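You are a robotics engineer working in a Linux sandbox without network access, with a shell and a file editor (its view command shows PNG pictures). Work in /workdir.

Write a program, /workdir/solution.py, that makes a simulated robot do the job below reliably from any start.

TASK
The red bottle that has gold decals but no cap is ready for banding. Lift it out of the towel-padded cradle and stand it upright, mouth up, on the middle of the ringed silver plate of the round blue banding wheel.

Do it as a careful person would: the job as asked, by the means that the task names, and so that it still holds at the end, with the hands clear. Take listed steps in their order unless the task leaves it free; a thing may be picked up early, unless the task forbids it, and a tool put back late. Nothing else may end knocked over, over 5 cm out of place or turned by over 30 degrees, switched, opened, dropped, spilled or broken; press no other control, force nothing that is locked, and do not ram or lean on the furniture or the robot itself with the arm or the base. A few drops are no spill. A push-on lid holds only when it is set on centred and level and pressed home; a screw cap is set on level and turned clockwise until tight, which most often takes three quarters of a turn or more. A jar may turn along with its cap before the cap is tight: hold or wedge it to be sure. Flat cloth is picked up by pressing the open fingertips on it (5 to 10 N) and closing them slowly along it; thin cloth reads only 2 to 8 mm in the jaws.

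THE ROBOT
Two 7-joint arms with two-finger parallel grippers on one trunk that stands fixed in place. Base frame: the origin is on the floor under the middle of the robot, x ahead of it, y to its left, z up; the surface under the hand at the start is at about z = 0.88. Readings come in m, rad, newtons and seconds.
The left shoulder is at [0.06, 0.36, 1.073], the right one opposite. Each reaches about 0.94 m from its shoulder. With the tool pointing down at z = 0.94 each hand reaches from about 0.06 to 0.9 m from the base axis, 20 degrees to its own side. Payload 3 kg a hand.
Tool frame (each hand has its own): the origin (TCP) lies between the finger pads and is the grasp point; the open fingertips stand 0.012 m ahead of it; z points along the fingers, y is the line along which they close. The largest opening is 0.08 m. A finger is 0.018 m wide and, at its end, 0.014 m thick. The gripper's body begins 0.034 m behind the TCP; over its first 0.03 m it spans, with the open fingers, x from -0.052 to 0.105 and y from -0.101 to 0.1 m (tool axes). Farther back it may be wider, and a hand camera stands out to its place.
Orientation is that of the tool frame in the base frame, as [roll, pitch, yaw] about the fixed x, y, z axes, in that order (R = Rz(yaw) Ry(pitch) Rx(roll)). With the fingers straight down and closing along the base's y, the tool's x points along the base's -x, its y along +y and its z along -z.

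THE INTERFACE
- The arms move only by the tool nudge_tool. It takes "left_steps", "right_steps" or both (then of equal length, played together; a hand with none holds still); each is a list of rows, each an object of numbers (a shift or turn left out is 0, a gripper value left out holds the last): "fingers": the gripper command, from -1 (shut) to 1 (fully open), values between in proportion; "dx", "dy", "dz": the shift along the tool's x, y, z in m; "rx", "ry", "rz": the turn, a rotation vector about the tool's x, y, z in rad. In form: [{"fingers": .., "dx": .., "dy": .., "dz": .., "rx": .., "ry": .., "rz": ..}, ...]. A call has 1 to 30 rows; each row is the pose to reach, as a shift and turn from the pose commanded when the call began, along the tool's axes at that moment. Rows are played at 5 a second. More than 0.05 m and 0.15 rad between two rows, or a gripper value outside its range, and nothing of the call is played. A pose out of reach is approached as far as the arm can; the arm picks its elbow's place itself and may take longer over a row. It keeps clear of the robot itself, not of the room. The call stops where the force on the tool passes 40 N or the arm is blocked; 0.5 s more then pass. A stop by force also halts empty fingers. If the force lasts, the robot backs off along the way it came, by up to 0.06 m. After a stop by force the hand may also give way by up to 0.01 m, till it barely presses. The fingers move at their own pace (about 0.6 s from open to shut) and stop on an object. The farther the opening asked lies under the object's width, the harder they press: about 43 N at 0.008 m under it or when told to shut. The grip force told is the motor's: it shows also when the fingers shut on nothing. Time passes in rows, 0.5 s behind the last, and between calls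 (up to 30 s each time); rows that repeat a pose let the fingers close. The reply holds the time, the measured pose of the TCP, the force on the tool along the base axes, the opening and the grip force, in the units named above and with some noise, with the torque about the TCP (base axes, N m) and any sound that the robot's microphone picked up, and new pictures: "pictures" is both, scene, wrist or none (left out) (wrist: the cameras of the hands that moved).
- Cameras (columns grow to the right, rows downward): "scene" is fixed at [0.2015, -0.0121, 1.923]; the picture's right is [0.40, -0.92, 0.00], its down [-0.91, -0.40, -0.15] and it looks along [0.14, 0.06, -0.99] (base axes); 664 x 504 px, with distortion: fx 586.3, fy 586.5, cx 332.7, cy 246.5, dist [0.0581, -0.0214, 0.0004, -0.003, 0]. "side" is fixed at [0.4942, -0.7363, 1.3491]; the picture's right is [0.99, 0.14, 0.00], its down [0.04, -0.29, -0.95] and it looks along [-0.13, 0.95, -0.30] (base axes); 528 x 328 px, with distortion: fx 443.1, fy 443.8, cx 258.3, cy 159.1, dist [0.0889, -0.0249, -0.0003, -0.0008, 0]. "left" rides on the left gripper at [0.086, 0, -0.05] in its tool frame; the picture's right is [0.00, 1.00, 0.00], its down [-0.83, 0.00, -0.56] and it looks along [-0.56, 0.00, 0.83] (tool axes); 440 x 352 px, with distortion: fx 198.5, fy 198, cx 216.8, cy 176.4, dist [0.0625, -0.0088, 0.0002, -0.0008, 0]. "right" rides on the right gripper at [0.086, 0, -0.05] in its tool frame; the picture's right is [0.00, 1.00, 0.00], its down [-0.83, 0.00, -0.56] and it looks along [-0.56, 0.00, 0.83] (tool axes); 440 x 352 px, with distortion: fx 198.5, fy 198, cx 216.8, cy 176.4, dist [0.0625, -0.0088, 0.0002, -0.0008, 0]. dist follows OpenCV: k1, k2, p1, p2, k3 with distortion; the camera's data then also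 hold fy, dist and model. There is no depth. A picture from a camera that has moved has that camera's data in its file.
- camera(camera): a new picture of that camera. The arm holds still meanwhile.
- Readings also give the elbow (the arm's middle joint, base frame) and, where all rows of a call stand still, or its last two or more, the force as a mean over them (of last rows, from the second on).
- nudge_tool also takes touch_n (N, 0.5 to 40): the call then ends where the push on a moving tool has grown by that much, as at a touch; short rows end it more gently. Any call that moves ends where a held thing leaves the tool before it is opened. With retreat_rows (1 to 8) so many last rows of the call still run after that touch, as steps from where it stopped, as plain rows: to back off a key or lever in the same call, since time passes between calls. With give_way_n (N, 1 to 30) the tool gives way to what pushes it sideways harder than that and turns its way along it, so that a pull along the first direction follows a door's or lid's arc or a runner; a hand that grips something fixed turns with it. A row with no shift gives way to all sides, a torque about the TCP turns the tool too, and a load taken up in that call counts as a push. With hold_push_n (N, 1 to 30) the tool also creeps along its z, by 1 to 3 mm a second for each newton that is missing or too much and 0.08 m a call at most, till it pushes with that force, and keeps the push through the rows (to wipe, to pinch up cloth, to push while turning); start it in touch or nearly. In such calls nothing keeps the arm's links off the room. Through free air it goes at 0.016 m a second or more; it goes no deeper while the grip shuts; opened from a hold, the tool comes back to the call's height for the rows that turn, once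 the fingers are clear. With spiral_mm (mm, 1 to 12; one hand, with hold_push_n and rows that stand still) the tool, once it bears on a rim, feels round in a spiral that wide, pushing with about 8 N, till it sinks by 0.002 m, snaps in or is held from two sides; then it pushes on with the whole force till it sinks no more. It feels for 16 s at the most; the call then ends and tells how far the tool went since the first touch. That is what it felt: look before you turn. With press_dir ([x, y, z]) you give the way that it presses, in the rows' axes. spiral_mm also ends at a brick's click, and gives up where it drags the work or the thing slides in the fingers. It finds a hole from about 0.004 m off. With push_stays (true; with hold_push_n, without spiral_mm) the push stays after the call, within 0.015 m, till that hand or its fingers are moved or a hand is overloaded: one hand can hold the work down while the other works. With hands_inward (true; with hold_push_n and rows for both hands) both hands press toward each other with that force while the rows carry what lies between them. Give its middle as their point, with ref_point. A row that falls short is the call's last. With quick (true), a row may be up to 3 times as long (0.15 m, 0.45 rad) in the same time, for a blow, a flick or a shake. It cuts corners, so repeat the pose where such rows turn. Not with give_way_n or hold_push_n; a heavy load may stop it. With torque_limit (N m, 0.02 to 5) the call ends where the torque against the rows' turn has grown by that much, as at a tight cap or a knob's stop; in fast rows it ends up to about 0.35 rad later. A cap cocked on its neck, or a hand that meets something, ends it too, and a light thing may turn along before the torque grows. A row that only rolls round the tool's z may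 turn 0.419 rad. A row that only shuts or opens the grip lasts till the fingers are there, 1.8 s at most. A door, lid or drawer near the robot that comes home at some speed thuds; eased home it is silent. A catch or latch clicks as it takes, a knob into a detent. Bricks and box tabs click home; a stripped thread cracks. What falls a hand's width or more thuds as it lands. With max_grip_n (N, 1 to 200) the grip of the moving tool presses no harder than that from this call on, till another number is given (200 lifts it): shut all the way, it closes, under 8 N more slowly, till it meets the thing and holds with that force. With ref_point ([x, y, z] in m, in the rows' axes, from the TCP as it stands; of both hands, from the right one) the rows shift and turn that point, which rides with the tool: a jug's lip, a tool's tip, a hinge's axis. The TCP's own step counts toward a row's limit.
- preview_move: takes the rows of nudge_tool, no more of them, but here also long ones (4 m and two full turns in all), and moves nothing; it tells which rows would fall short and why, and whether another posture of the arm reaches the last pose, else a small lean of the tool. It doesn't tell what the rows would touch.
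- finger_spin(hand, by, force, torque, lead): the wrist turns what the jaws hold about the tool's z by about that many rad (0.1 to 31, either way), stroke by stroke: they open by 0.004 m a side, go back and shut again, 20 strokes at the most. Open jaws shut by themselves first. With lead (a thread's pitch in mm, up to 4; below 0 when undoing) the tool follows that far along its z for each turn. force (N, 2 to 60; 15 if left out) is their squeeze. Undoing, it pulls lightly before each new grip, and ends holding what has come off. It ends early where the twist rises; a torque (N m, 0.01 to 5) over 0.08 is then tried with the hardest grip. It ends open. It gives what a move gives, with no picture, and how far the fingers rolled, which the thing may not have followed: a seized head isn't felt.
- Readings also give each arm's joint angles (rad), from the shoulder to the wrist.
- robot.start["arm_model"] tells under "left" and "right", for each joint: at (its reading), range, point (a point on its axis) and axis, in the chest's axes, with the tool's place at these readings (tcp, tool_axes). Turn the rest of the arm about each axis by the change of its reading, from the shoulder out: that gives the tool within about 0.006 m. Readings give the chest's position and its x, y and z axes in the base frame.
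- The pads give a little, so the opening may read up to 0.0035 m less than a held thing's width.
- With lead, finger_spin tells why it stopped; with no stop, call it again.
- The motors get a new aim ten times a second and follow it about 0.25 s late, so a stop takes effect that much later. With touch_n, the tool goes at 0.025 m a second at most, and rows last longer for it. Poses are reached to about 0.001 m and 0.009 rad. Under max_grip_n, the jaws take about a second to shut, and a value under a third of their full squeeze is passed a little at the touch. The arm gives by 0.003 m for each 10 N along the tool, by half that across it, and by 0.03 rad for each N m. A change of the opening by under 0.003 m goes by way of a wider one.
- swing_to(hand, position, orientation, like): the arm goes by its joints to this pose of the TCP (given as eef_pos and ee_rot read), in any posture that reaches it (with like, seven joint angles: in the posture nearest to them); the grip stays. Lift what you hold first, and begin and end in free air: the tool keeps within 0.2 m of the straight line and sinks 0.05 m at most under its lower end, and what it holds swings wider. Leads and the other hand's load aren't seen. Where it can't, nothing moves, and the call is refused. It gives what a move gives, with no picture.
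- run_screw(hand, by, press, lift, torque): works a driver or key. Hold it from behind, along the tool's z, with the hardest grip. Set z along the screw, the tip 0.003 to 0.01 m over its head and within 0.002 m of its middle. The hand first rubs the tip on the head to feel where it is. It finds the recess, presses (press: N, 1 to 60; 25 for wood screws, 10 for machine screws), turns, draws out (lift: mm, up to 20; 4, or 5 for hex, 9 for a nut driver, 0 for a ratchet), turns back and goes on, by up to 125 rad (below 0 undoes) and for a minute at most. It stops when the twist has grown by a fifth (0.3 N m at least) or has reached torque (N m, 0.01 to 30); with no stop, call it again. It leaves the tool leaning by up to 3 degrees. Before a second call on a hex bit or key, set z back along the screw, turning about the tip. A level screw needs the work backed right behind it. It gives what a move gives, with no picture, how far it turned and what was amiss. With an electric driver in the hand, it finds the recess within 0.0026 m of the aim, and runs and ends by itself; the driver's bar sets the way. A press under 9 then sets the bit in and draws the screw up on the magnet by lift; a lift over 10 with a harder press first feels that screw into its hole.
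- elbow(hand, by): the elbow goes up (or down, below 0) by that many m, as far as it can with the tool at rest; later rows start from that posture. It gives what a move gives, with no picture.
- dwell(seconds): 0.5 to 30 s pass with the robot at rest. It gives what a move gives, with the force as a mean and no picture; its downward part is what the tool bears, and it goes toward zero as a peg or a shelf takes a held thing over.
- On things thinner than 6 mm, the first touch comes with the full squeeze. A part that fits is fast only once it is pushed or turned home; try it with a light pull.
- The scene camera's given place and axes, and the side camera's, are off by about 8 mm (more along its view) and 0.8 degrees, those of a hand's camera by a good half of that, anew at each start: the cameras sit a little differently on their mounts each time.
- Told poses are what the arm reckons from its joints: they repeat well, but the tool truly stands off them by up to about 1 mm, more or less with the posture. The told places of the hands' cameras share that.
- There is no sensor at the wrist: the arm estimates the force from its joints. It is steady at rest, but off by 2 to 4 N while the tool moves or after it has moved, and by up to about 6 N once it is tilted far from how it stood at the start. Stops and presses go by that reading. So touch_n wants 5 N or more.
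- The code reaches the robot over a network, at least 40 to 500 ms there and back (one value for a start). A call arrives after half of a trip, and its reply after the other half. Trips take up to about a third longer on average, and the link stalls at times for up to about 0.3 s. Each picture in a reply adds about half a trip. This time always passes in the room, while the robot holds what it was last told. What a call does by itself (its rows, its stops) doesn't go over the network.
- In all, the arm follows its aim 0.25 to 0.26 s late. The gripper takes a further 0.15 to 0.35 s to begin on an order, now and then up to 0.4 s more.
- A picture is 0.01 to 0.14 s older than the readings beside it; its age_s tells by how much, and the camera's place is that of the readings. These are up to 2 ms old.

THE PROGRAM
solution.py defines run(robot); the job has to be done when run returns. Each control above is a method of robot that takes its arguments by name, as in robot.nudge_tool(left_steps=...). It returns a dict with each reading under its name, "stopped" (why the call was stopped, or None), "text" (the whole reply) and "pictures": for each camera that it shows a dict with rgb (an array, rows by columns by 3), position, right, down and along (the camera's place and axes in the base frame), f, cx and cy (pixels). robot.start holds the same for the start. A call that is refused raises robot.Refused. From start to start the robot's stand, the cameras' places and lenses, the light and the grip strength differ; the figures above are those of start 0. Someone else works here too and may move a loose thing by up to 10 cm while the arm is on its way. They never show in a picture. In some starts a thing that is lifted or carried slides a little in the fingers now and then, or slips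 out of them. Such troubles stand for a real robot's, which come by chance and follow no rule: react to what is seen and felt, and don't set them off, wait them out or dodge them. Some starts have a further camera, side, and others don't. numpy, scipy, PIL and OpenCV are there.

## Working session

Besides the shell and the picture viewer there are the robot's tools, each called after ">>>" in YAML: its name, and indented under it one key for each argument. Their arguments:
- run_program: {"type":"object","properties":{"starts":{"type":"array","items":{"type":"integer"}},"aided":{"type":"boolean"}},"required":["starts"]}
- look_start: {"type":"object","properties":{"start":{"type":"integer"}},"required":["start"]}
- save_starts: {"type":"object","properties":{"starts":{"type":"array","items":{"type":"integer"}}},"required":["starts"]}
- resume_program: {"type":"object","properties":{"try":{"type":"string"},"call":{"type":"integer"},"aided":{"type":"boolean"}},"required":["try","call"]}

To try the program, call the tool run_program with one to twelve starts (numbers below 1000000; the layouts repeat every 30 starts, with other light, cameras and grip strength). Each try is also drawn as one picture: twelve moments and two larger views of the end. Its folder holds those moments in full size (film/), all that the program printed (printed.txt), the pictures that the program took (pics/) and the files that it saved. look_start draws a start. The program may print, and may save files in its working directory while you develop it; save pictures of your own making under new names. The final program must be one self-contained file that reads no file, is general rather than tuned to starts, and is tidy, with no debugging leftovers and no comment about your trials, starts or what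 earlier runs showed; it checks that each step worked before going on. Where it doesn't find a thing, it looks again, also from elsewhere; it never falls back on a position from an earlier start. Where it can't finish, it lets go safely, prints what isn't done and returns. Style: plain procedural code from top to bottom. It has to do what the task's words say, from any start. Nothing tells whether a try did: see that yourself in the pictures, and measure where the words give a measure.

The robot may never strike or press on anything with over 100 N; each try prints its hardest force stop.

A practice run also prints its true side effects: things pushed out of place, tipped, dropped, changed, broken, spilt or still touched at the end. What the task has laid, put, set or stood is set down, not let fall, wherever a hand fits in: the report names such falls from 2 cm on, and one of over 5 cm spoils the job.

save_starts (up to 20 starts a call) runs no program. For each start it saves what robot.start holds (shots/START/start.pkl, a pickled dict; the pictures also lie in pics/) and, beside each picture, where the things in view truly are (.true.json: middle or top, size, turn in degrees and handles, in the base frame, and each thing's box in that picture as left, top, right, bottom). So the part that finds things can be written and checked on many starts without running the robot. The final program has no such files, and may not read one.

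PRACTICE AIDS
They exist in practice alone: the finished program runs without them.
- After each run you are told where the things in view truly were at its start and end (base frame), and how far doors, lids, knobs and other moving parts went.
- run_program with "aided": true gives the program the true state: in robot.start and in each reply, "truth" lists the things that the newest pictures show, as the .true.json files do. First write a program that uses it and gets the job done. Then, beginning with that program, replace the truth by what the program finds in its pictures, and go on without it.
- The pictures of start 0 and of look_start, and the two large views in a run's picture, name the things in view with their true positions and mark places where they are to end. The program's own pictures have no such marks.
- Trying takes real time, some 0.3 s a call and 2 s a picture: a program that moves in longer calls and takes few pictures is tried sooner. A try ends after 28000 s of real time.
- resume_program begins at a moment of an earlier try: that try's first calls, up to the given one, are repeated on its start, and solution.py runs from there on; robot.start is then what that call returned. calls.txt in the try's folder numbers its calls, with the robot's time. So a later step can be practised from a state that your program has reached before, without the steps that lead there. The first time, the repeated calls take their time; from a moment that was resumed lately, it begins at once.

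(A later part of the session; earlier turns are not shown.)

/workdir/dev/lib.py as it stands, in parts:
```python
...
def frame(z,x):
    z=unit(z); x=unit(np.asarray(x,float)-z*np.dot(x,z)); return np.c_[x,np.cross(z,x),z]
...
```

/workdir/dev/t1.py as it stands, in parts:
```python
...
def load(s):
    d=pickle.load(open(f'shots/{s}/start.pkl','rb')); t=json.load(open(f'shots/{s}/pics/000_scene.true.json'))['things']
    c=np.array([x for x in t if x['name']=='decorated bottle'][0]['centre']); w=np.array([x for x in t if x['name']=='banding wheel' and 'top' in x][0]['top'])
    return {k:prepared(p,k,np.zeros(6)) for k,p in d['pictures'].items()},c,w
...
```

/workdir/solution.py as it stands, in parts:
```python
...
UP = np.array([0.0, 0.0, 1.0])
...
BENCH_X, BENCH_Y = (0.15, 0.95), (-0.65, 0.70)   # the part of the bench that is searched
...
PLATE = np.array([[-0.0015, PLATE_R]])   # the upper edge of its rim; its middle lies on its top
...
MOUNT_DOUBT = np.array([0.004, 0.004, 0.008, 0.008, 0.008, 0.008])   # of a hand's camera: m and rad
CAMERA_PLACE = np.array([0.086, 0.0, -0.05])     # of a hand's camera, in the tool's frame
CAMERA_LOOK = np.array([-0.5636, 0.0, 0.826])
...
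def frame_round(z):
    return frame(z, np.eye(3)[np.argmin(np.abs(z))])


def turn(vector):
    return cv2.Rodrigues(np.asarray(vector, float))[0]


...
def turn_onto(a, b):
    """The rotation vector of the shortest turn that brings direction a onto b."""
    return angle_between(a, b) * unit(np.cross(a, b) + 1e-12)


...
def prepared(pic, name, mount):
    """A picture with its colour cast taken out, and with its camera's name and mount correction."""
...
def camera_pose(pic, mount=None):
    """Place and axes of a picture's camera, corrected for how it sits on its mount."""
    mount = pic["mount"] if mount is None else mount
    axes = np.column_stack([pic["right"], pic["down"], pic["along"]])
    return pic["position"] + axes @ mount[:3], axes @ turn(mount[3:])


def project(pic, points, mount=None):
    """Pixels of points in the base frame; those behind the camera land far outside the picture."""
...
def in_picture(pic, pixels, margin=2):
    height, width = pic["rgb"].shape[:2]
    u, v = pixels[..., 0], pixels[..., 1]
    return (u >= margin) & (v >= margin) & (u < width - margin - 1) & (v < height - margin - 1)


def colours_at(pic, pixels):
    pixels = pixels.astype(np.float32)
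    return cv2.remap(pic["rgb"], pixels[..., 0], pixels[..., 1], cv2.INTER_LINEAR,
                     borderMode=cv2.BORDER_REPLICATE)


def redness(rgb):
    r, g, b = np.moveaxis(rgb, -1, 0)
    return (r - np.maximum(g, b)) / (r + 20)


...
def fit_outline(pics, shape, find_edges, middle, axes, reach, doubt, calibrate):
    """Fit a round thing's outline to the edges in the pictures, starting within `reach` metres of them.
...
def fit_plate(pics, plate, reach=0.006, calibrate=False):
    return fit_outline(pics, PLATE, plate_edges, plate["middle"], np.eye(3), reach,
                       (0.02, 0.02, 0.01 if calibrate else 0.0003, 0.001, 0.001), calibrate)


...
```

```bash
cd /workdir && for s in 10 11 12 13 14 15 16 17 18 19; do echo "-- $s"; sed -n '1,/## measure_bottle/p' runs/010_start$s/log.txt | grep -E "spot_plate|measure_plate ->|mounts" | sed -e 's/axis=\[[^]]*\] //' -e 's/    //;s/spot_plate -> //;s/middle=//;s/matched=/m/;s/rings=/r/' | tr '\n' ' '; echo; done
python3 - <<'E'
import pickle,cv2,numpy as np
rows=[]
for s in (10,16):
    P=pickle.load(open(f'runs/010_start{s}/pics.pkl','rb')); L=[p for p in P if p['cam']=='left']
    rows.append(np.hstack([p['rgb'][:,:,::-1] for p in L[:3]+[L[5]]]))
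cv2.imwrite('dev/v.png',np.vstack(rows))
E
```

```text
-- 10
{[0.504  0.2363 0.9399] m0.6722 r0.7704} {[0.4989 0.2518 0.9397] m0.6278 r0.7913} {[0.4987 0.253  0.94  ] m0.5611 r0.6238} {[0.4995 0.2517 0.9398] m0.5222 r0.611} measure_plate -> {[0.4997 0.25   0.9407] m0.4556} mounts {'left': [0.2, -0.1, -9.5, -11.7, -11.2, -8.0]} 
-- 11
{[0.5586 0.2569 0.9402] m0.7778 r0.6455} {[0.5474 0.2477 0.9403] m0.8 r0.8128} {[0.5458 0.2493 0.9404] m0.7167 r0.6614} {[0.5466 0.2519 0.9402] m0.8167 r0.5814} measure_plate -> {[0.5492 0.2505 0.9439] m0.7852} mounts {'left': [-0.4, 3.3, 0.0, 0.4, 6.2, 5.7]} 
-- 12
{[0.5065 0.2379 0.9399] m0.9222 r0.6421} {[0.4948 0.2452 0.9397] m0.4278 r0.8171} {[0.4957 0.2506 0.9395] m0.7 r0.6515} {[0.5021 0.2507 0.9398] m0.7056 r0.5356} measure_plate -> {[0.4997 0.249  0.9424] m0.6648} mounts {'left': [-3.0, 2.7, -12.9, -6.8, 5.6, 7.2]} 
-- 13
{[0.5331 0.2578 0.94  ] m0.6667 r0.7534} {[0.5481 0.2506 0.9399] m0.6 r0.7784} {[0.5463 0.2511 0.9399] m0.5889 r0.6075} {[0.5496 0.2511 0.94  ] m0.5167 r0.6406} measure_plate -> {[0.5488 0.2498 0.9421] m0.5444} mounts {'left': [-1.3, 0.8, -7.9, -7.9, -0.2, -0.7]} 
-- 14
{[0.4986 0.2502 0.9401] m0.7917 r0.6522} {[0.4979 0.2467 0.9402] m0.5611 r0.7773} {[0.4969 0.2476 0.9403] m0.4778 r0.6927} {[0.4951 0.2517 0.9401] m0.6333 r0.4456} measure_plate -> {[0.5013 0.2495 0.9434] m0.7704} mounts {'left': [0.9, 4.7, 8.2, 8.5, 6.7, 5.1]} 
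-- 15
{[0.5285 0.2527 0.94  ] m0.5444 r0.7622} {[0.55   0.2484 0.9398] m0.6167 r0.8166} {[0.5467 0.2488 0.9398] m0.45 r0.66} {[0.548  0.2489 0.94  ] m0.5278 r0.6783} measure_plate -> {[0.549  0.2496 0.9429] m0.5315} mounts {'left': [0.9, 0.1, -15.7, -10.0, -3.1, -4.8]} 
-- 16
{[0.5027 0.2333 0.9399] m0.4444 r0.7074} {[0.5032 0.2483 0.9397] m0.4389 r0.8152} {[0.4979 0.2433 0.9399] m0.25 r0.6295} {[0.5194 0.243  0.9398] m0.3944 r0.6466} measure_plate -> {[0.5016 0.25   0.9069] m0.563} mounts {'left': [-3.7, -9.5, -26.4, 3.3, -6.6, -2.5]} 
-- 17
{[0.5723 0.2338 0.94  ] m0.3 r0.7684} {[0.549  0.2511 0.94  ] m0.8 r0.7297} {[0.5493 0.2508 0.94  ] m0.8222 r0.7816} {[0.5482 0.2517 0.9401] m0.6889 r0.6845} {[0.5507 0.2499 0.9401] m0.85 r0.4699} measure_plate -> {[0.5494 0.2498 0.9425] m0.787} mounts {'left': [-2.1, 2.5, -1.6, 3.0, 2.1, 2.8]} 
-- 18
{[0.5111 0.2535 0.94  ] m0.5556 r0.7281} {[0.5017 0.2486 0.9397] m0.4889 r0.7749} {[0.4991 0.2502 0.9398] m0.3 r0.5962} {[0.5022 0.2469 0.9399] m0.5833 r0.4758} measure_plate -> {[0.4993 0.2499 0.9405] m0.6907} mounts {'left': [-3.5, -0.7, -15.8, -3.1, 1.5, 3.9]} 
-- 19
{[0.5486 0.2593 0.94  ] m0.4111 r0.7511} {[0.5507 0.2455 0.9399] m0.7056 r0.8183} {[0.5483 0.2467 0.9398] m0.75 r0.6708} {[0.548  0.2505 0.94  ] m0.6722 r0.6045} measure_plate -> {[0.5511 0.2498 0.9427] m0.7037} mounts {'left': [0.3, 3.1, -7.1, -0.4, 9.3, 5.9]} 
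```

View /workdir/dev/v.png

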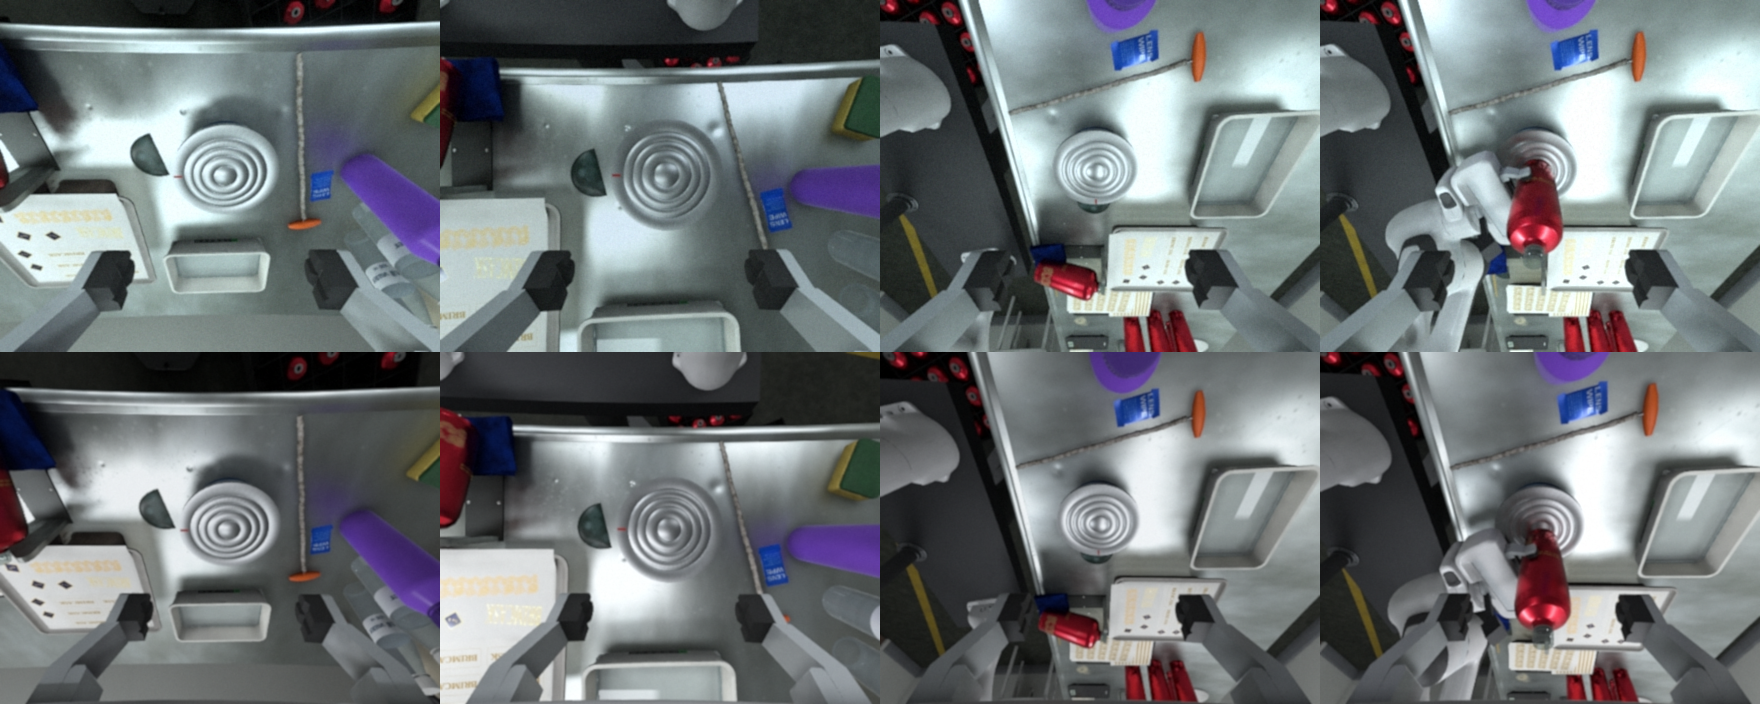

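```bash
cd /workdir && cat > dev/data.py <<'E'
import sys,pickle,glob,re; sys.path.insert(0,'dev')
import numpy as np
np.set_printoptions(precision=1,suppress=True,linewidth=220)
import see
from see import *
def load(folder):
    P=pickle.load(open(folder+'/pics.pkl','rb')); M={k:np.zeros(6) for k in('left','right','scene','side')}
    return [prepared(p,p['cam'],M[p['cam']]) for p in P],M
def tw(P):
    return np.array([x for x in P[0]['truth'] if x['name']=='banding wheel' and 'top' in x][0]['top'])
def tb(p):
    return np.array([x for x in p['truth'] if x['name']=='decorated bottle'][0]['centre'])
RUNS=sorted(glob.glob('runs/006_*')+glob.glob('runs/008_*')+glob.glob('runs/010_*'))
def three(P):
    L=[p for p in P if p['cam']=='left']
    k=[i for i,p in enumerate(L) if p['along'][2]<-0.99][0]
    return L[k-1:k+2],L[k+2:]
E
cat > dev/t7.py <<'E'
from data import *
import matplotlib; matplotlib.use('Agg'); import matplotlib.pyplot as plt
fig,ax=plt.subplots(3,1,figsize=(12,9))
for f in RUNS:
    P,M=load(f); V,_=three(P); w=tw(P)
    g=fit_plate(V,{'middle':w},0.006,True)
    if g['matched']<0.62: continue
    for k,p in enumerate(V):
        r=np.arange(0.005,0.115,0.0005); a=np.linspace(0,2*np.pi,180,endpoint=False)[:,None]
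        m=g['middle']; rgb=colours_at(p,project(p,np.stack([m[0]+r*np.cos(a),m[1]+r*np.sin(a),0*a+0*r+m[2]],-1)))
        grey=cv2.GaussianBlur(np.log(rgb.mean(2)+15),(0,0),1.5); e=np.gradient(grey,axis=1)/0.0005
        ax[k].plot(r,(e**2/(e**2+15**2)).mean(0),lw=0.7)
for a in ax: a.grid(); a.set_xticks(np.arange(0,0.12,0.005))
plt.tight_layout(); plt.savefig('dev/v.png',dpi=80)
E
python3 dev/t7.py
```

```text
Traceback (most recent call last):
  File "/workdir/dev/t7.py", line 2, in <module>
    import matplotlib; matplotlib.use('Agg'); import matplotlib.pyplot as plt
    ^^^^^^^^^^^^^^^^^
ModuleNotFoundError: No module named 'matplotlib'
```

View /workdir/dev/v.png

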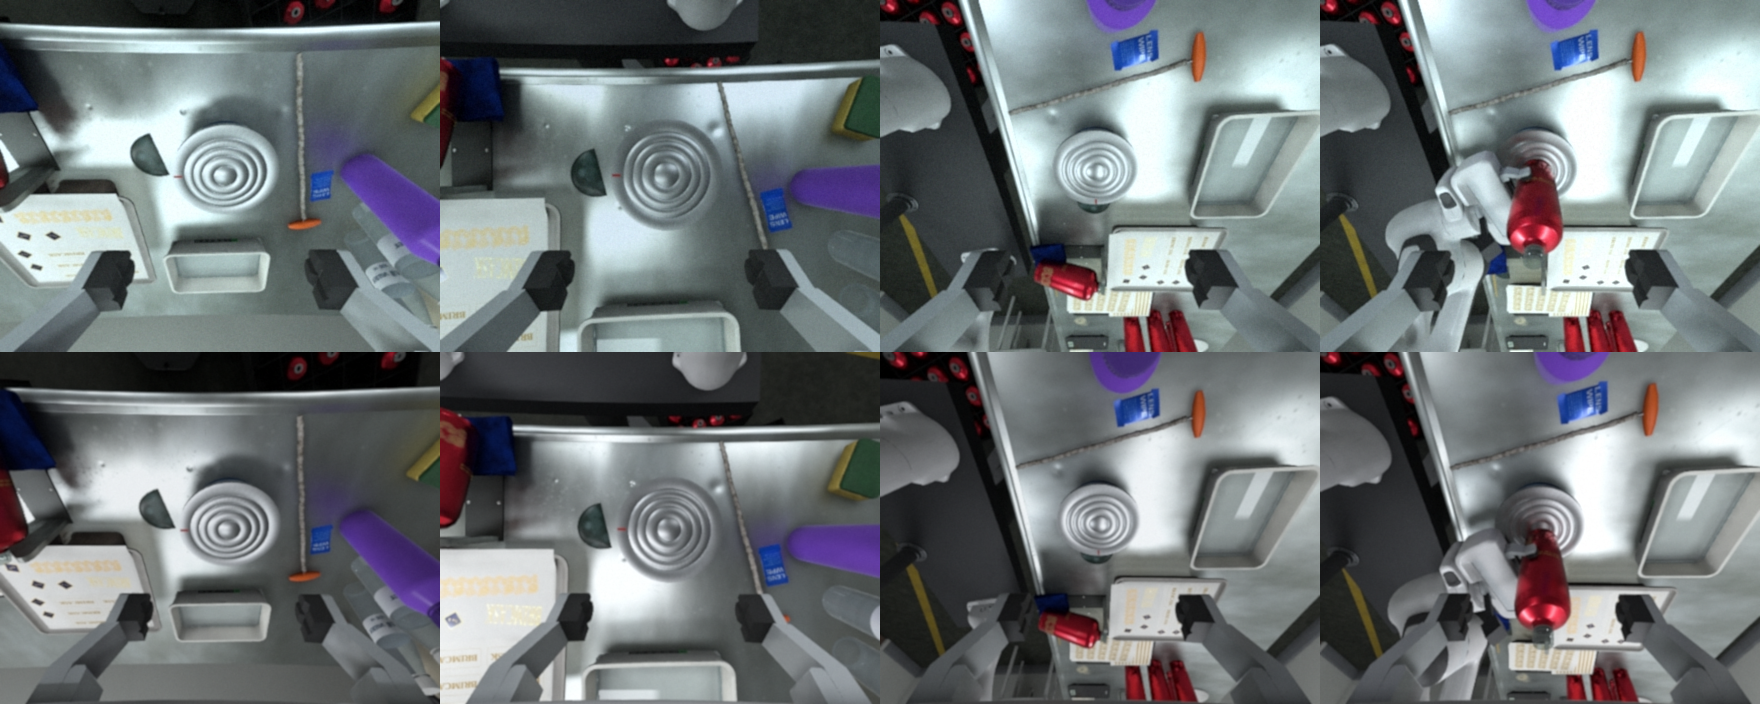

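```bash
cd /workdir && cat > dev/t7.py <<'E'
from data import *
im=np.full((750,1150,3),255,np.uint8)
for r in range(0,115,5): cv2.line(im,(r*10,0),(r*10,750),(220,220,220)); cv2.putText(im,str(r),(r*10,12),0,0.4,(0,0,0))
for f in RUNS:
    P,M=load(f); V,_=three(P); w=tw(P)
    g=fit_plate(V,{'middle':w},0.006,True)
    if g['matched']<0.62: continue
    col=[int(c) for c in np.random.randint(0,200,3)]
    for k,p in enumerate(V):
        r=np.arange(0.005,0.115,0.0005); a=np.linspace(0,2*np.pi,180,endpoint=False)[:,None]
        m=g['middle']; rgb=colours_at(p,project(p,np.stack([m[0]+r*np.cos(a),m[1]+r*np.sin(a),0*a+0*r+m[2]],-1)))
        grey=cv2.GaussianBlur(np.log(rgb.mean(2)+15),(0,0),1.5); e=np.gradient(grey,axis=1)/0.0005
        v=(e**2/(e**2+25**2)).mean(0)
        cv2.polylines(im,[np.c_[r*10000,250*(k+1)-250*v].astype(np.int32)],False,col)
cv2.imwrite('dev/v.png',im)
E
python3 dev/t7.py
```

```text
(no output)
```

View /workdir/dev/v.png

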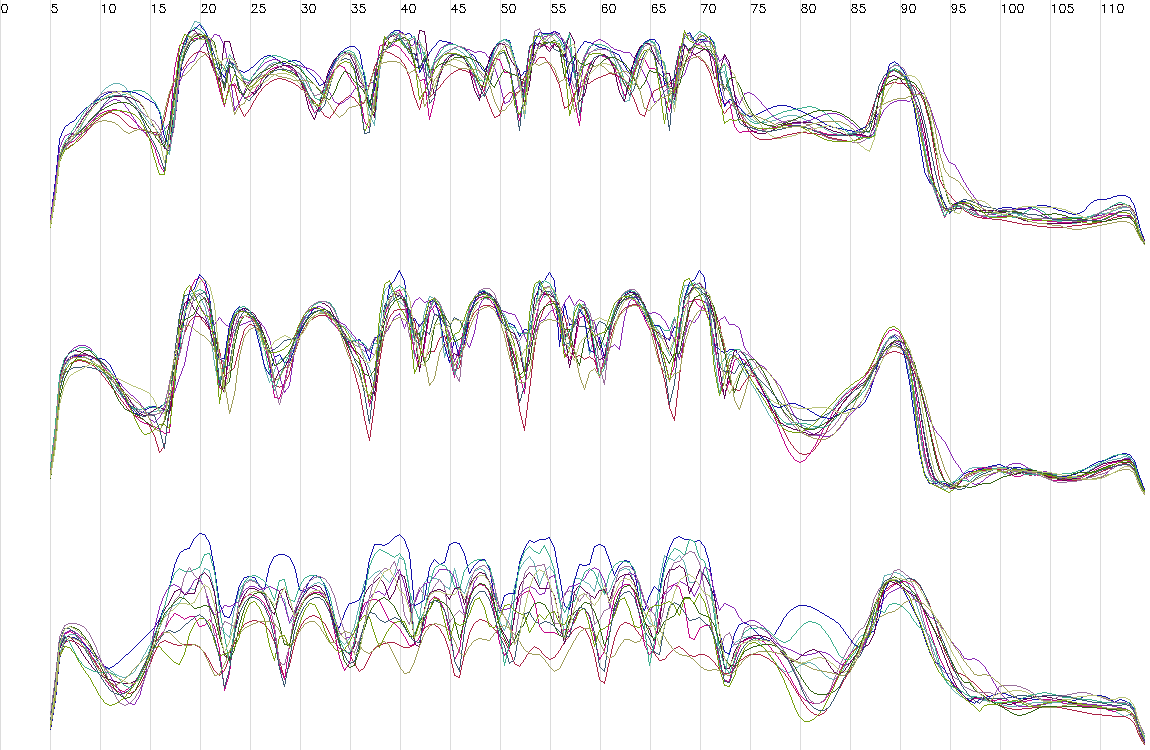

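```bash
cd /workdir && cat > dev/t8.py <<'E'
from data import *
import time
def level_edges(pic, xs, ys, z, soft):
    step = xs[1] - xs[0]
    x, y = np.meshgrid(xs, ys)
    pixels = project(pic, np.stack([x, y, np.full_like(x, z)], -1))
    rgb = colours_at(pic, pixels)
    grey = cv2.GaussianBlur(np.log(rgb.mean(2) + 15), (0, 0), 1.0)
    edge = (cv2.Scharr(grey, -1, 1, 0) + 1j * cv2.Scharr(grey, -1, 0, 1)) / (32 * step)
    usable = cv2.erode((in_picture(pic, pixels) & (redness(rgb) < 0.25)).astype(np.uint8), np.ones((5, 5)))
    return usable * edge ** 2 / (np.abs(edge) ** 2 + soft ** 2)
def roundness(edges, step, bands, mode):
    span = step * np.arange(-round(0.11/step), round(0.11/step)+1)
    spoke = span[None] + 1j * span[:, None]
    k=0
    for r,h,wt in bands:
        b=np.clip((h-np.abs(np.abs(spoke)-r))/step+0.5,0,1); k=k+wt*b/b.sum()
    return fftconvolve(edges, k*np.exp(-2j * np.angle(spoke)), mode=mode).real
def rings(pic,z,near=None):
    xs,ys=(np.arange(*BENCH_X,0.002),np.arange(*BENCH_Y,0.002)) if near is None else (near[0]+np.arange(-.2,.2,.002),near[1]+np.arange(-.2,.2,.002))
    s=roundness(level_edges(pic,xs,ys,z,8),0.002,[(0.04,0.032,1)],'same'); i,j=np.unravel_index(np.argmax(s),s.shape)
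    return np.array([xs[j],ys[i],z]),s.max()
def rim(pic,c,soft,bands,scales):
    span=np.arange(-125,126)*0.001
    e=level_edges(pic,c[0]+span,c[1]+span,c[2],soft)
    S=np.array([roundness(e,0.001,[(r*s,h,w) for r,h,w in bands],'valid') for s in scales])
    k,i,j=np.unravel_index(np.argmax(S),S.shape)
    p=c+[0.001*(j-15),0.001*(i-15),0]; o=camera_pose(pic)[0]
    return o+(p-o)/scales[k],S.max()
def tri(pics,pts,zs=0.005,dep=0.005):
    A=[];b=[]
    for p,q in zip(pics,pts):
        o,R=camera_pose(p); loc=(q-o)@R; W=(frame_round(loc)/[0.001,0.001,dep]).T
        A.append(W@np.hstack([R.T,-np.eye(3),np.cross(np.eye(3),loc)])); b.append(W@R.T@q)
    A.append(np.hstack([np.zeros((6,3)),np.diag(1/MOUNT_DOUBT)])); b.append(np.zeros(6))
    A.append(np.eye(9)[2:3]/zs); b.append([0.94/zs])
    A=np.vstack(A);b=np.concatenate(b); x=np.linalg.lstsq(A,b,rcond=None)[0]; return x,np.abs(A@x-b)[:9].max()
if __name__=='__main__':
  D=[]
  for f in RUNS:
    P,M=load(f); V,H=three(P); D.append((f,V,H[:4],tw(P),M,[rings(p,0.94)[0] for p in V]))
  for soft in (8,20):
   for bands in ([(0.0895,0.002,1),(0.0985,0.003,-0.7),(0.081,0.003,-0.3)],[(0.0895,0.002,1),(0.0985,0.003,-1)],[(0.0895,0.002,1),(0.0965,0.003,-0.5),(0.082,0.003,-0.5)],[(0.0895,0.002,1),(0.0695,0.002,1),(0.0985,0.003,-1),(0.080,0.004,-1)]):
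    E=[];Rs=[];Q=[];MM=[];O=[];OQ=[]
    for f,V,H,w,M,C in D:
        M['left'][:]=0
        S=[rim(p,c,soft,bands,np.linspace(0.94,1.06,13)) for p,c in zip(V,C)]
        x,res=tri(V,[s[0] for s in S]); E.append(1000*(x[:3]-w)); Rs.append(res); Q+=[s[1] for s in S]; MM.append(1000*x[3:]); M['left'][:]=x[3:]
        if '010_start16' not in f:
          for p in H:
            q,sc=rim(p,x[:3],soft,bands,[1.0]); O.append(1000*(q-x[:3])[:2]); OQ.append(sc)
    print(soft,len(bands),'err',np.mean(E,0),np.std(E,0),np.abs(E).max(0),'res %.1f %.1f'%(np.mean(Rs),np.max(Rs)),'q %.2f %.2f'%(np.mean(Q),np.min(Q)),'mount',np.mean(MM,0),'hover',np.mean(O,0),np.abs(O).max(0),'%.2f'%np.min(OQ))
E
time python3 dev/t8.py
```

```text
8 3 err [-1.9 -0.3 -0.2] [1.4 2.  1.3] [5.1 5.6 2.5] res 1.4 3.6 q 0.55 0.41 mount [-0.7  0.2 -4.8  0.1 -0.4 -0. ] hover [-0.3  2.3] [ 6. 14.] 0.23
8 2 err [-1.7 -0.6 -0.4] [1.5 1.7 0.9] [5.2 4.9 1.8] res 1.3 3.6 q 0.73 0.61 mount [-1.   0.2 -4.6  0.1 -0.8  0. ] hover [-0.7  1.7] [ 6. 12.] 0.27
8 3 err [-2.  -0.1 -0.1] [1.4 2.  1.4] [5.8 5.2 3.7] res 1.2 4.0 q 0.41 0.24 mount [-0.6  0.  -3.5  0.2 -0.6  0. ] hover [-0.3  2.5] [ 4. 14.] 0.16
8 4 err [-1.7 -0.5 -0.4] [2.4 2.4 1.5] [6.9 6.8 2.9] res 1.3 3.8 q 0.87 0.68 mount [-0.9  0.1 -3.3  0.1 -0.6  0. ] hover [0.9 2.5] [15. 15.] 0.29
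20 3 err [-2.2 -0.5 -0.7] [1.6 2.1 1.2] [6.2 6.1 3.3] res 1.5 3.6 q 0.48 0.37 mount [-0.8  0.  -3.5  0.2 -0.2 -0. ] hover [-0.9  2.7] [ 6. 15.] 0.21
20 2 err [-2.1 -1.1 -0.8] [1.7 2.1 1.2] [6.2 5.8 3.3] res 1.4 4.2 q 0.59 0.49 mount [-1.1 -0.  -4.1  0.1 -1.   0. ] hover [-1.1  2.9] [ 6. 14.] 0.25
20 3 err [-2.2 -0.5 -0.7] [1.5 2.1 1. ] [6.  5.9 3.4] res 1.3 3.8 q 0.39 0.26 mount [-0.5 -0.  -2.8  0.1 -0.  -0. ] hover [-0.8  2.7] [ 6. 14.] 0.17
20 4 err [-1.5 -0.6 -0.7] [1.7 2.1 1.5] [5.3 6.8 3.4] res 1.2 3.8 q 0.85 0.62 mount [-0.5  0.2 -1.8 -0.2 -0.3 -0.1] hover [-1.   2.1] [15. 15.] 0.31
real	1m26.604s
user	1m25.860s
sys	0m0.596s
```

```bash
cd /workdir && cat > dev/t9.py <<'E'
from t8 import *
B=[(0.0895,0.002,1),(0.0985,0.003,-1)]
D=[]
for f in RUNS:
    P,M=load(f); V,H=three(P); C=[rings(p,0.94)[0] for p in V]; D.append((f,V,H[:4],tw(P),M,[rim(p,c,8,B,np.linspace(0.94,1.06,13))[0] for p,c in zip(V,C)]))
for mode in ('hough','hough dep.01','local','local dep.01','multi'):
    E=[];Rs=[];MM=[]
    for f,V,H,w,M,S in D:
        M['left'][:]=0
        if 'local' in mode: S=[fit_outline([p],PLATE,plate_edges,q,np.eye(3),0.003,(0.01,0.01,0.01,0.001,0.001),False)['middle'] for p,q in zip(V,S)]
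        x,res=tri(V,S,dep=0.01 if 'dep' in mode else 0.005); M['left'][:]=x[3:]
        if mode=='multi':
            g=fit_outline(V,PLATE,plate_edges,x[:3],np.eye(3),0.003,(0.01,0.01,0.003,0.001,0.001),True); x[:3]=g['middle']; res=g['matched']
        E.append(1000*(x[:3]-w)); Rs.append(res); MM.append(1000*M['left'].copy())
    print(mode,'err',np.mean(E,0),np.std(E,0),np.abs(E).max(0),'res %.1f %.1f'%(np.mean(Rs),np.max(Rs)),'mount',np.mean(MM,0),np.std(MM,0))
    if mode=='hough': print(np.array(E).T)
E
time python3 dev/t9.py
```

```text
hough err [-1.7 -0.6 -0.4] [1.5 1.7 0.9] [5.2 4.9 1.8] res 1.3 3.6 mount [-1.   0.2 -4.6  0.1 -0.8  0. ] [1.9 2.1 6.1 3.  3.  0.2]
[[-0.  -2.8 -1.7  0.2 -0.7 -1.5 -3.  -2.7 -1.1 -1.7 -1.1 -1.9 -4.9 -0.3 -5.2 -0.5 -1.5 -2.   0. ]
 [-0.2  1.9 -1.3 -1.6  0.1 -1.6 -0.3  0.6 -0.8  1.6 -0.6 -0.7 -4.9 -0.1 -4.4  0.6 -0.3  0.5 -0.2]
 [ 1.2  1.4 -0.9 -0.8  0.8  0.1 -1.5 -0.5 -0.4 -0.7 -1.5 -1.8 -0.5 -0.4 -1.   0.4 -1.8 -0.3  0.4]]
hough dep.01 err [-1.7 -0.6 -0.3] [1.5 1.5 0.9] [5.2 4.4 1.8] res 1.1 2.2 mount [-0.9  0.2 -3.3  0.  -0.8 -0. ] [1.8 2.1 4.6 3.  3.1 0.1]
local err [-3.1 -1.6 -5.2] [4.2 3.2 5.3] [13.1 11.1 14.8] res 2.6 6.3 mount [-1.4 -0.8 -6.   1.2 -3.8 -0.2] [2.8 3.2 9.9 4.5 6.5 0.5]
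local dep.01 err [-3.2 -1.6 -5.3] [4.4 3.  5.5] [13.5 10.4 15.1] res 1.6 3.6 mount [-1.3 -0.9 -4.   1.2 -4.2 -0.2] [2.5 3.3 7.3 4.5 7.  0.4]
multi err [-0.4 -0.2 -0.1] [1.5 0.6 0.9] [4.8 1.5 1.7] res 0.7 0.8 mount [-2.   1.9 -5.3  0.9  4.9  5. ] [1.5 3.1 8.  5.  4.4 3.3]
real	0m27.851s
user	0m27.411s
sys	0m0.570s
```

```bash
cd /workdir && cat > dev/t10.py <<'E'
from data import *
def tool_down(h): return frame(-UP,[np.cos(h),np.sin(h),0])
CT=frame(CAMERA_LOOK,[0,1,0])
def cov(views):
    A=[]
    for h,vert,d in views:
        T=tool_down(h)@(turn(turn_onto(CAMERA_LOOK,UP)) if vert else np.eye(3)); R=T@CT; loc=np.array([0,0,d]); s=0.0045*d*(1 if vert else 1.3)
        W=np.diag([1/s,1/s,1/0.01]); A.append(W@np.hstack([R.T,-np.eye(3),np.cross(np.eye(3),loc)]))
    A.append(np.hstack([np.zeros((6,3)),np.diag(1/MOUNT_DOUBT)])); A.append(np.eye(9)[2:3]/0.005)
    A=np.vstack(A); return 1000*np.sqrt(np.diag(np.linalg.inv(A.T@A)))
pi=np.pi; O=(pi/2,0,0.43)
for n,v in dict(cur=[(pi,0,.35),(pi,1,.33),O],a=[(4.4,1,.3),(pi/2,1,.3),O],b=[(4.7,1,.3),(pi/2,1,.3),O],c=[(4.7,0,.33),(pi,1,.3),O],d=[(pi,1,.3),(pi/2,1,.3),O],e=[(4.7,1,.3),(pi,1,.3),(pi/2,1,.3),O],f=[(4.7,1,.3),(pi,0,.3),(pi/2,1,.3),O],g=[(4.2,1,.3),(pi,0,.3),(pi/2,1,.3),O]).items(): print(n,cov(v))
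E
python3 dev/t10.py
python3 - <<'E'
import sys; sys.path.insert(0,'dev')
import numpy as np, kin, see
from see import *
np.set_printoptions(precision=2,suppress=True,linewidth=200)
def tool_down(h): return frame(-UP,[np.cos(h),np.sin(h),0])
for w in ([0.45,0.25,0.943],[0.55,0.25,0.943],[0.38,0.33,0.943],[0.45,0.15,0.943]):
  q=np.array(kin.D['left_joint angles'])
  for h,vert,d in [(3.8,1,.3),(4.5,1,.3),(3.8,1,.3),(np.pi,1,.3),(2.4,1,.3),(1.6,1,.3),(np.pi/2,0,.43)]:
    T=tool_down(h)@(turn(turn_onto(CAMERA_LOOK,UP)) if vert else np.eye(3)); p=w-T@(CAMERA_PLACE+d*CAMERA_LOOK)
    q,e=kin.ik('left',p,T,q); pts=kin.fk('left',q)[2]
    if h in (4.5,1.6,np.pi/2): print(w,round(h,1),vert,p,q,round(e,4),'elbow',pts[3],'wrist',pts[5])
E
```

```text
cur [2.  2.1 3.2 2.8 2.8 5.  6.7 6.6 8. ]
a [0.9 0.9 3.4 2.1 2.2 5.1 6.7 6.5 8. ]
b [0.9 0.9 3.4 2.1 2.2 5.1 6.7 6.5 8. ]
c [1.4 1.4 3.3 2.4 2.4 5.  6.7 6.5 8. ]
d [1.3 1.3 3.4 2.2 2.2 5.1 6.7 6.5 8. ]
e [0.8 0.8 3.4 2.1 2.1 4.8 6.7 6.5 8. ]
f [0.9 0.8 2.6 2.1 2.1 4.6 6.6 6.5 8. ]
g [0.9 0.9 2.6 2.1 2.1 4.6 6.6 6.5 8. ]
[0.45, 0.25, 0.943] 4.5 1 [0.46 0.29 1.15] [-0.12 -0.4   0.02  2.32  0.58  1.46  1.12] 0.0 elbow [0.01 0.35 1.4 ] wrist [0.4  0.39 1.35]
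[0.45, 0.25, 0.943] 1.6 1 [0.45 0.21 1.15] [ 0.28 -0.25  0.29  2.14 -0.42  1.6  -0.92] 0.0 elbow [0.05 0.34 1.4 ] wrist [0.38 0.13 1.35]
[0.45, 0.25, 0.943] 1.6 0 [0.45 0.41 1.25] [ 0.22 -0.53 -0.25  2.12 -0.13  1.54 -1.56] 0.0 elbow [-0.02  0.4   1.39] wrist [0.36 0.41 1.46]
[0.55, 0.25, 0.943] 4.5 1 [0.56 0.29 1.15] [-0.06 -0.1  -0.01  2.01  0.58  1.44  1.15] 0.0 elbow [0.11 0.36 1.4 ] wrist [0.5  0.39 1.34]
[0.55, 0.25, 0.943] 1.6 1 [0.55 0.21 1.15] [ 0.18  0.02  0.32  1.85 -0.51  1.6  -0.96] 0.0001 elbow [0.14 0.32 1.39] wrist [0.48 0.13 1.35]
[0.55, 0.25, 0.943] 1.6 0 [0.55 0.41 1.25] [ 0.01 -0.21 -0.09  1.85 -0.02  1.5  -1.65] 0.0 elbow [0.07 0.37 1.4 ] wrist [0.46 0.4  1.46]
[0.38, 0.33, 0.943] 4.5 1 [0.39 0.37 1.15] [-0.27 -0.57 -0.07  2.43  0.47  1.6   0.98] 0.0 elbow [-0.04  0.34  1.38] wrist [0.33 0.46 1.35]
[0.38, 0.33, 0.943] 1.6 1 [0.38 0.29 1.15] [ 0.36 -0.57  0.14  2.43 -0.44  1.58 -1.01] 0.0 elbow [-0.04  0.39  1.38] wrist [0.31 0.21 1.35]
[0.38, 0.33, 0.943] 1.6 0 [0.38 0.49 1.25] [ 0.33 -0.77 -0.46  2.22 -0.31  1.64 -1.6 ] 0.0 elbow [-0.09  0.45  1.35] wrist [0.29 0.48 1.46]
[0.45, 0.15, 0.943] 4.5 1 [0.46 0.19 1.15] [-0.01 -0.4   0.14  2.33  0.67  1.34  1.28] 0.0 elbow [0.01 0.35 1.4 ] wrist [0.4  0.3  1.34]
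[0.45, 0.15, 0.943] 1.6 1 [0.45 0.11 1.15] [ 0.31 -0.05  0.44  1.91 -0.4   1.71 -0.76] 0.0 elbow [0.11 0.31 1.39] wrist [0.39 0.04 1.36]
[0.45, 0.15, 0.943] 1.6 0 [0.45 0.31 1.25] [ 0.26 -0.51 -0.09  2.12 -0.05  1.53 -1.39] 0.0 elbow [-0.02  0.39  1.39] wrist [0.36 0.32 1.46]
```

```bash
cd /workdir && cat > dev/t11.py <<'E'
from t8 import *
def shift(a,b,c,off=(0,0)):
    span=np.arange(-50,51)*0.002; wide=np.arange(-110,111)*0.002
    old=level_edges(a,c[0]+span,c[1]+span,c[2],8)*(np.hypot(span[None],span[:,None])<0.094)
    new=level_edges(b,c[0]+wide+off[0],c[1]+wide+off[1],c[2],8)
    s=fftconvolve(new,old[::-1,::-1].conj(),mode='valid').real/np.sum(np.abs(old)**2)
    i,j=np.unravel_index(np.argmax(s),s.shape)
    t=s.copy(); t[max(i-8,0):i+9,max(j-8,0):j+9]=0
    return (2*int(j-60),2*int(i-60)),round(s.max(),2),round(t.max(),2)
for f in RUNS:
    P,M=load(f); V,H=three(P); w=tw(P)
    H=[p for p in H if np.linalg.norm(p['position']-V[2]['position'])<0.002]
    print(f[5:],*['%s%.2f/%.2f'%shift(V[2],p,w) for p in H])
E
python3 dev/t11.py; python3 -c "
import pickle,numpy as np
D=pickle.load(open('shots/0/start.pkl','rb'))
for h in ('left','right'): m=D['arm_model'][h]; print(h,m['axis'][6],m['tool_axes'],m['at'])"
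```

```text
006_start0 (0, 0)0.94/0.52 (0, 0)0.40/0.31 (0, 0)0.31/0.25 (0, 0)0.46/0.38
006_start2 (0, 0)0.97/0.60 (0, 0)0.39/0.29 (0, 0)0.28/0.23 (0, 0)0.52/0.42
006_start3 (0, 0)0.92/0.39 (0, 0)0.31/0.21 (0, 0)0.24/0.17 (0, 0)0.36/0.27
006_start4 (0, 0)0.97/0.45 (0, 0)0.37/0.27 (0, 0)0.28/0.22 (0, 0)0.51/0.37
006_start5 (0, 0)0.95/0.56 (0, 0)0.41/0.31 (0, 0)0.28/0.25 (0, 0)0.50/0.42
006_start6 (0, 0)0.94/0.52 (0, 0)0.46/0.31 (0, 0)0.33/0.26 (0, 0)0.44/0.35
006_start7 (0, 0)0.96/0.49 (0, 0)0.38/0.28 (0, 0)0.29/0.23 (0, 0)0.50/0.38
006_start8 (0, 0)0.95/0.51 (0, 0)0.33/0.25 (0, 0)0.25/0.20 (0, 0)0.48/0.37
008_start9 (0, 0)0.91/0.47 (0, 0)0.41/0.32 (0, 0)0.40/0.29 (0, 0)0.39/0.29 (0, 0)0.53/0.41
010_start10 (0, 0)0.97/0.52 (0, 0)0.46/0.35 (0, 0)0.33/0.29 (0, 0)0.34/0.29 (0, 0)0.39/0.32 (0, 0)0.39/0.32
010_start11 (0, 0)0.96/0.48 (0, 0)0.49/0.35 (0, 0)0.38/0.31 (0, 0)0.36/0.30 (0, 0)0.50/0.36
010_start12 (0, 0)0.86/0.39 (0, 0)0.41/0.30 (0, 0)0.36/0.28 (0, 0)0.35/0.27 (0, 0)0.50/0.33
010_start13 (0, 0)0.96/0.54 (0, 0)0.42/0.35 (0, 0)0.36/0.32 (0, 0)0.36/0.31 (0, 0)0.51/0.39
010_start14 (0, 0)0.95/0.46 (0, 0)0.44/0.32 (0, 0)0.34/0.28 (0, 0)0.32/0.27 (0, 0)0.49/0.35
010_start15 (0, 0)0.97/0.56
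010_start16 (0, 0)0.98/0.52
010_start17 (0, 0)0.96/0.43 (0, 0)0.45/0.32 (0, 0)0.34/0.30 (0, 0)0.31/0.26 (0, 0)0.50/0.35
010_start18 (0, 0)0.96/0.44 (0, 0)0.49/0.32 (0, 0)0.35/0.27 (0, 0)0.33/0.29 (0, 0)0.50/0.36
010_start19 (0, 0)0.90/0.49 (0, 0)0.47/0.34 (0, 0)0.37/0.30 (0, 0)0.36/0.27 (0, 0)0.50/0.36
left [0.0001, 0.0002, 1.0] [[-1.0, 0.0004, 0.0001], [0.0004, 1.0, -0.0002], [-0.0001, -0.0002, -1.0]] [0.03665, -0.46583, 0.04538, 2.16176, 0.02077, 1.44548, 0.07435]
right [0.0002, -0.0002, -1.0] [[-1.0, -0.0002, -0.0002], [-0.0002, 1.0, -0.0002], [0.0002, -0.0002, -1.0]] [0.16109, 0.16947, 0.09146, 1.48807, -0.01571, 1.48458, 0.25237]
```

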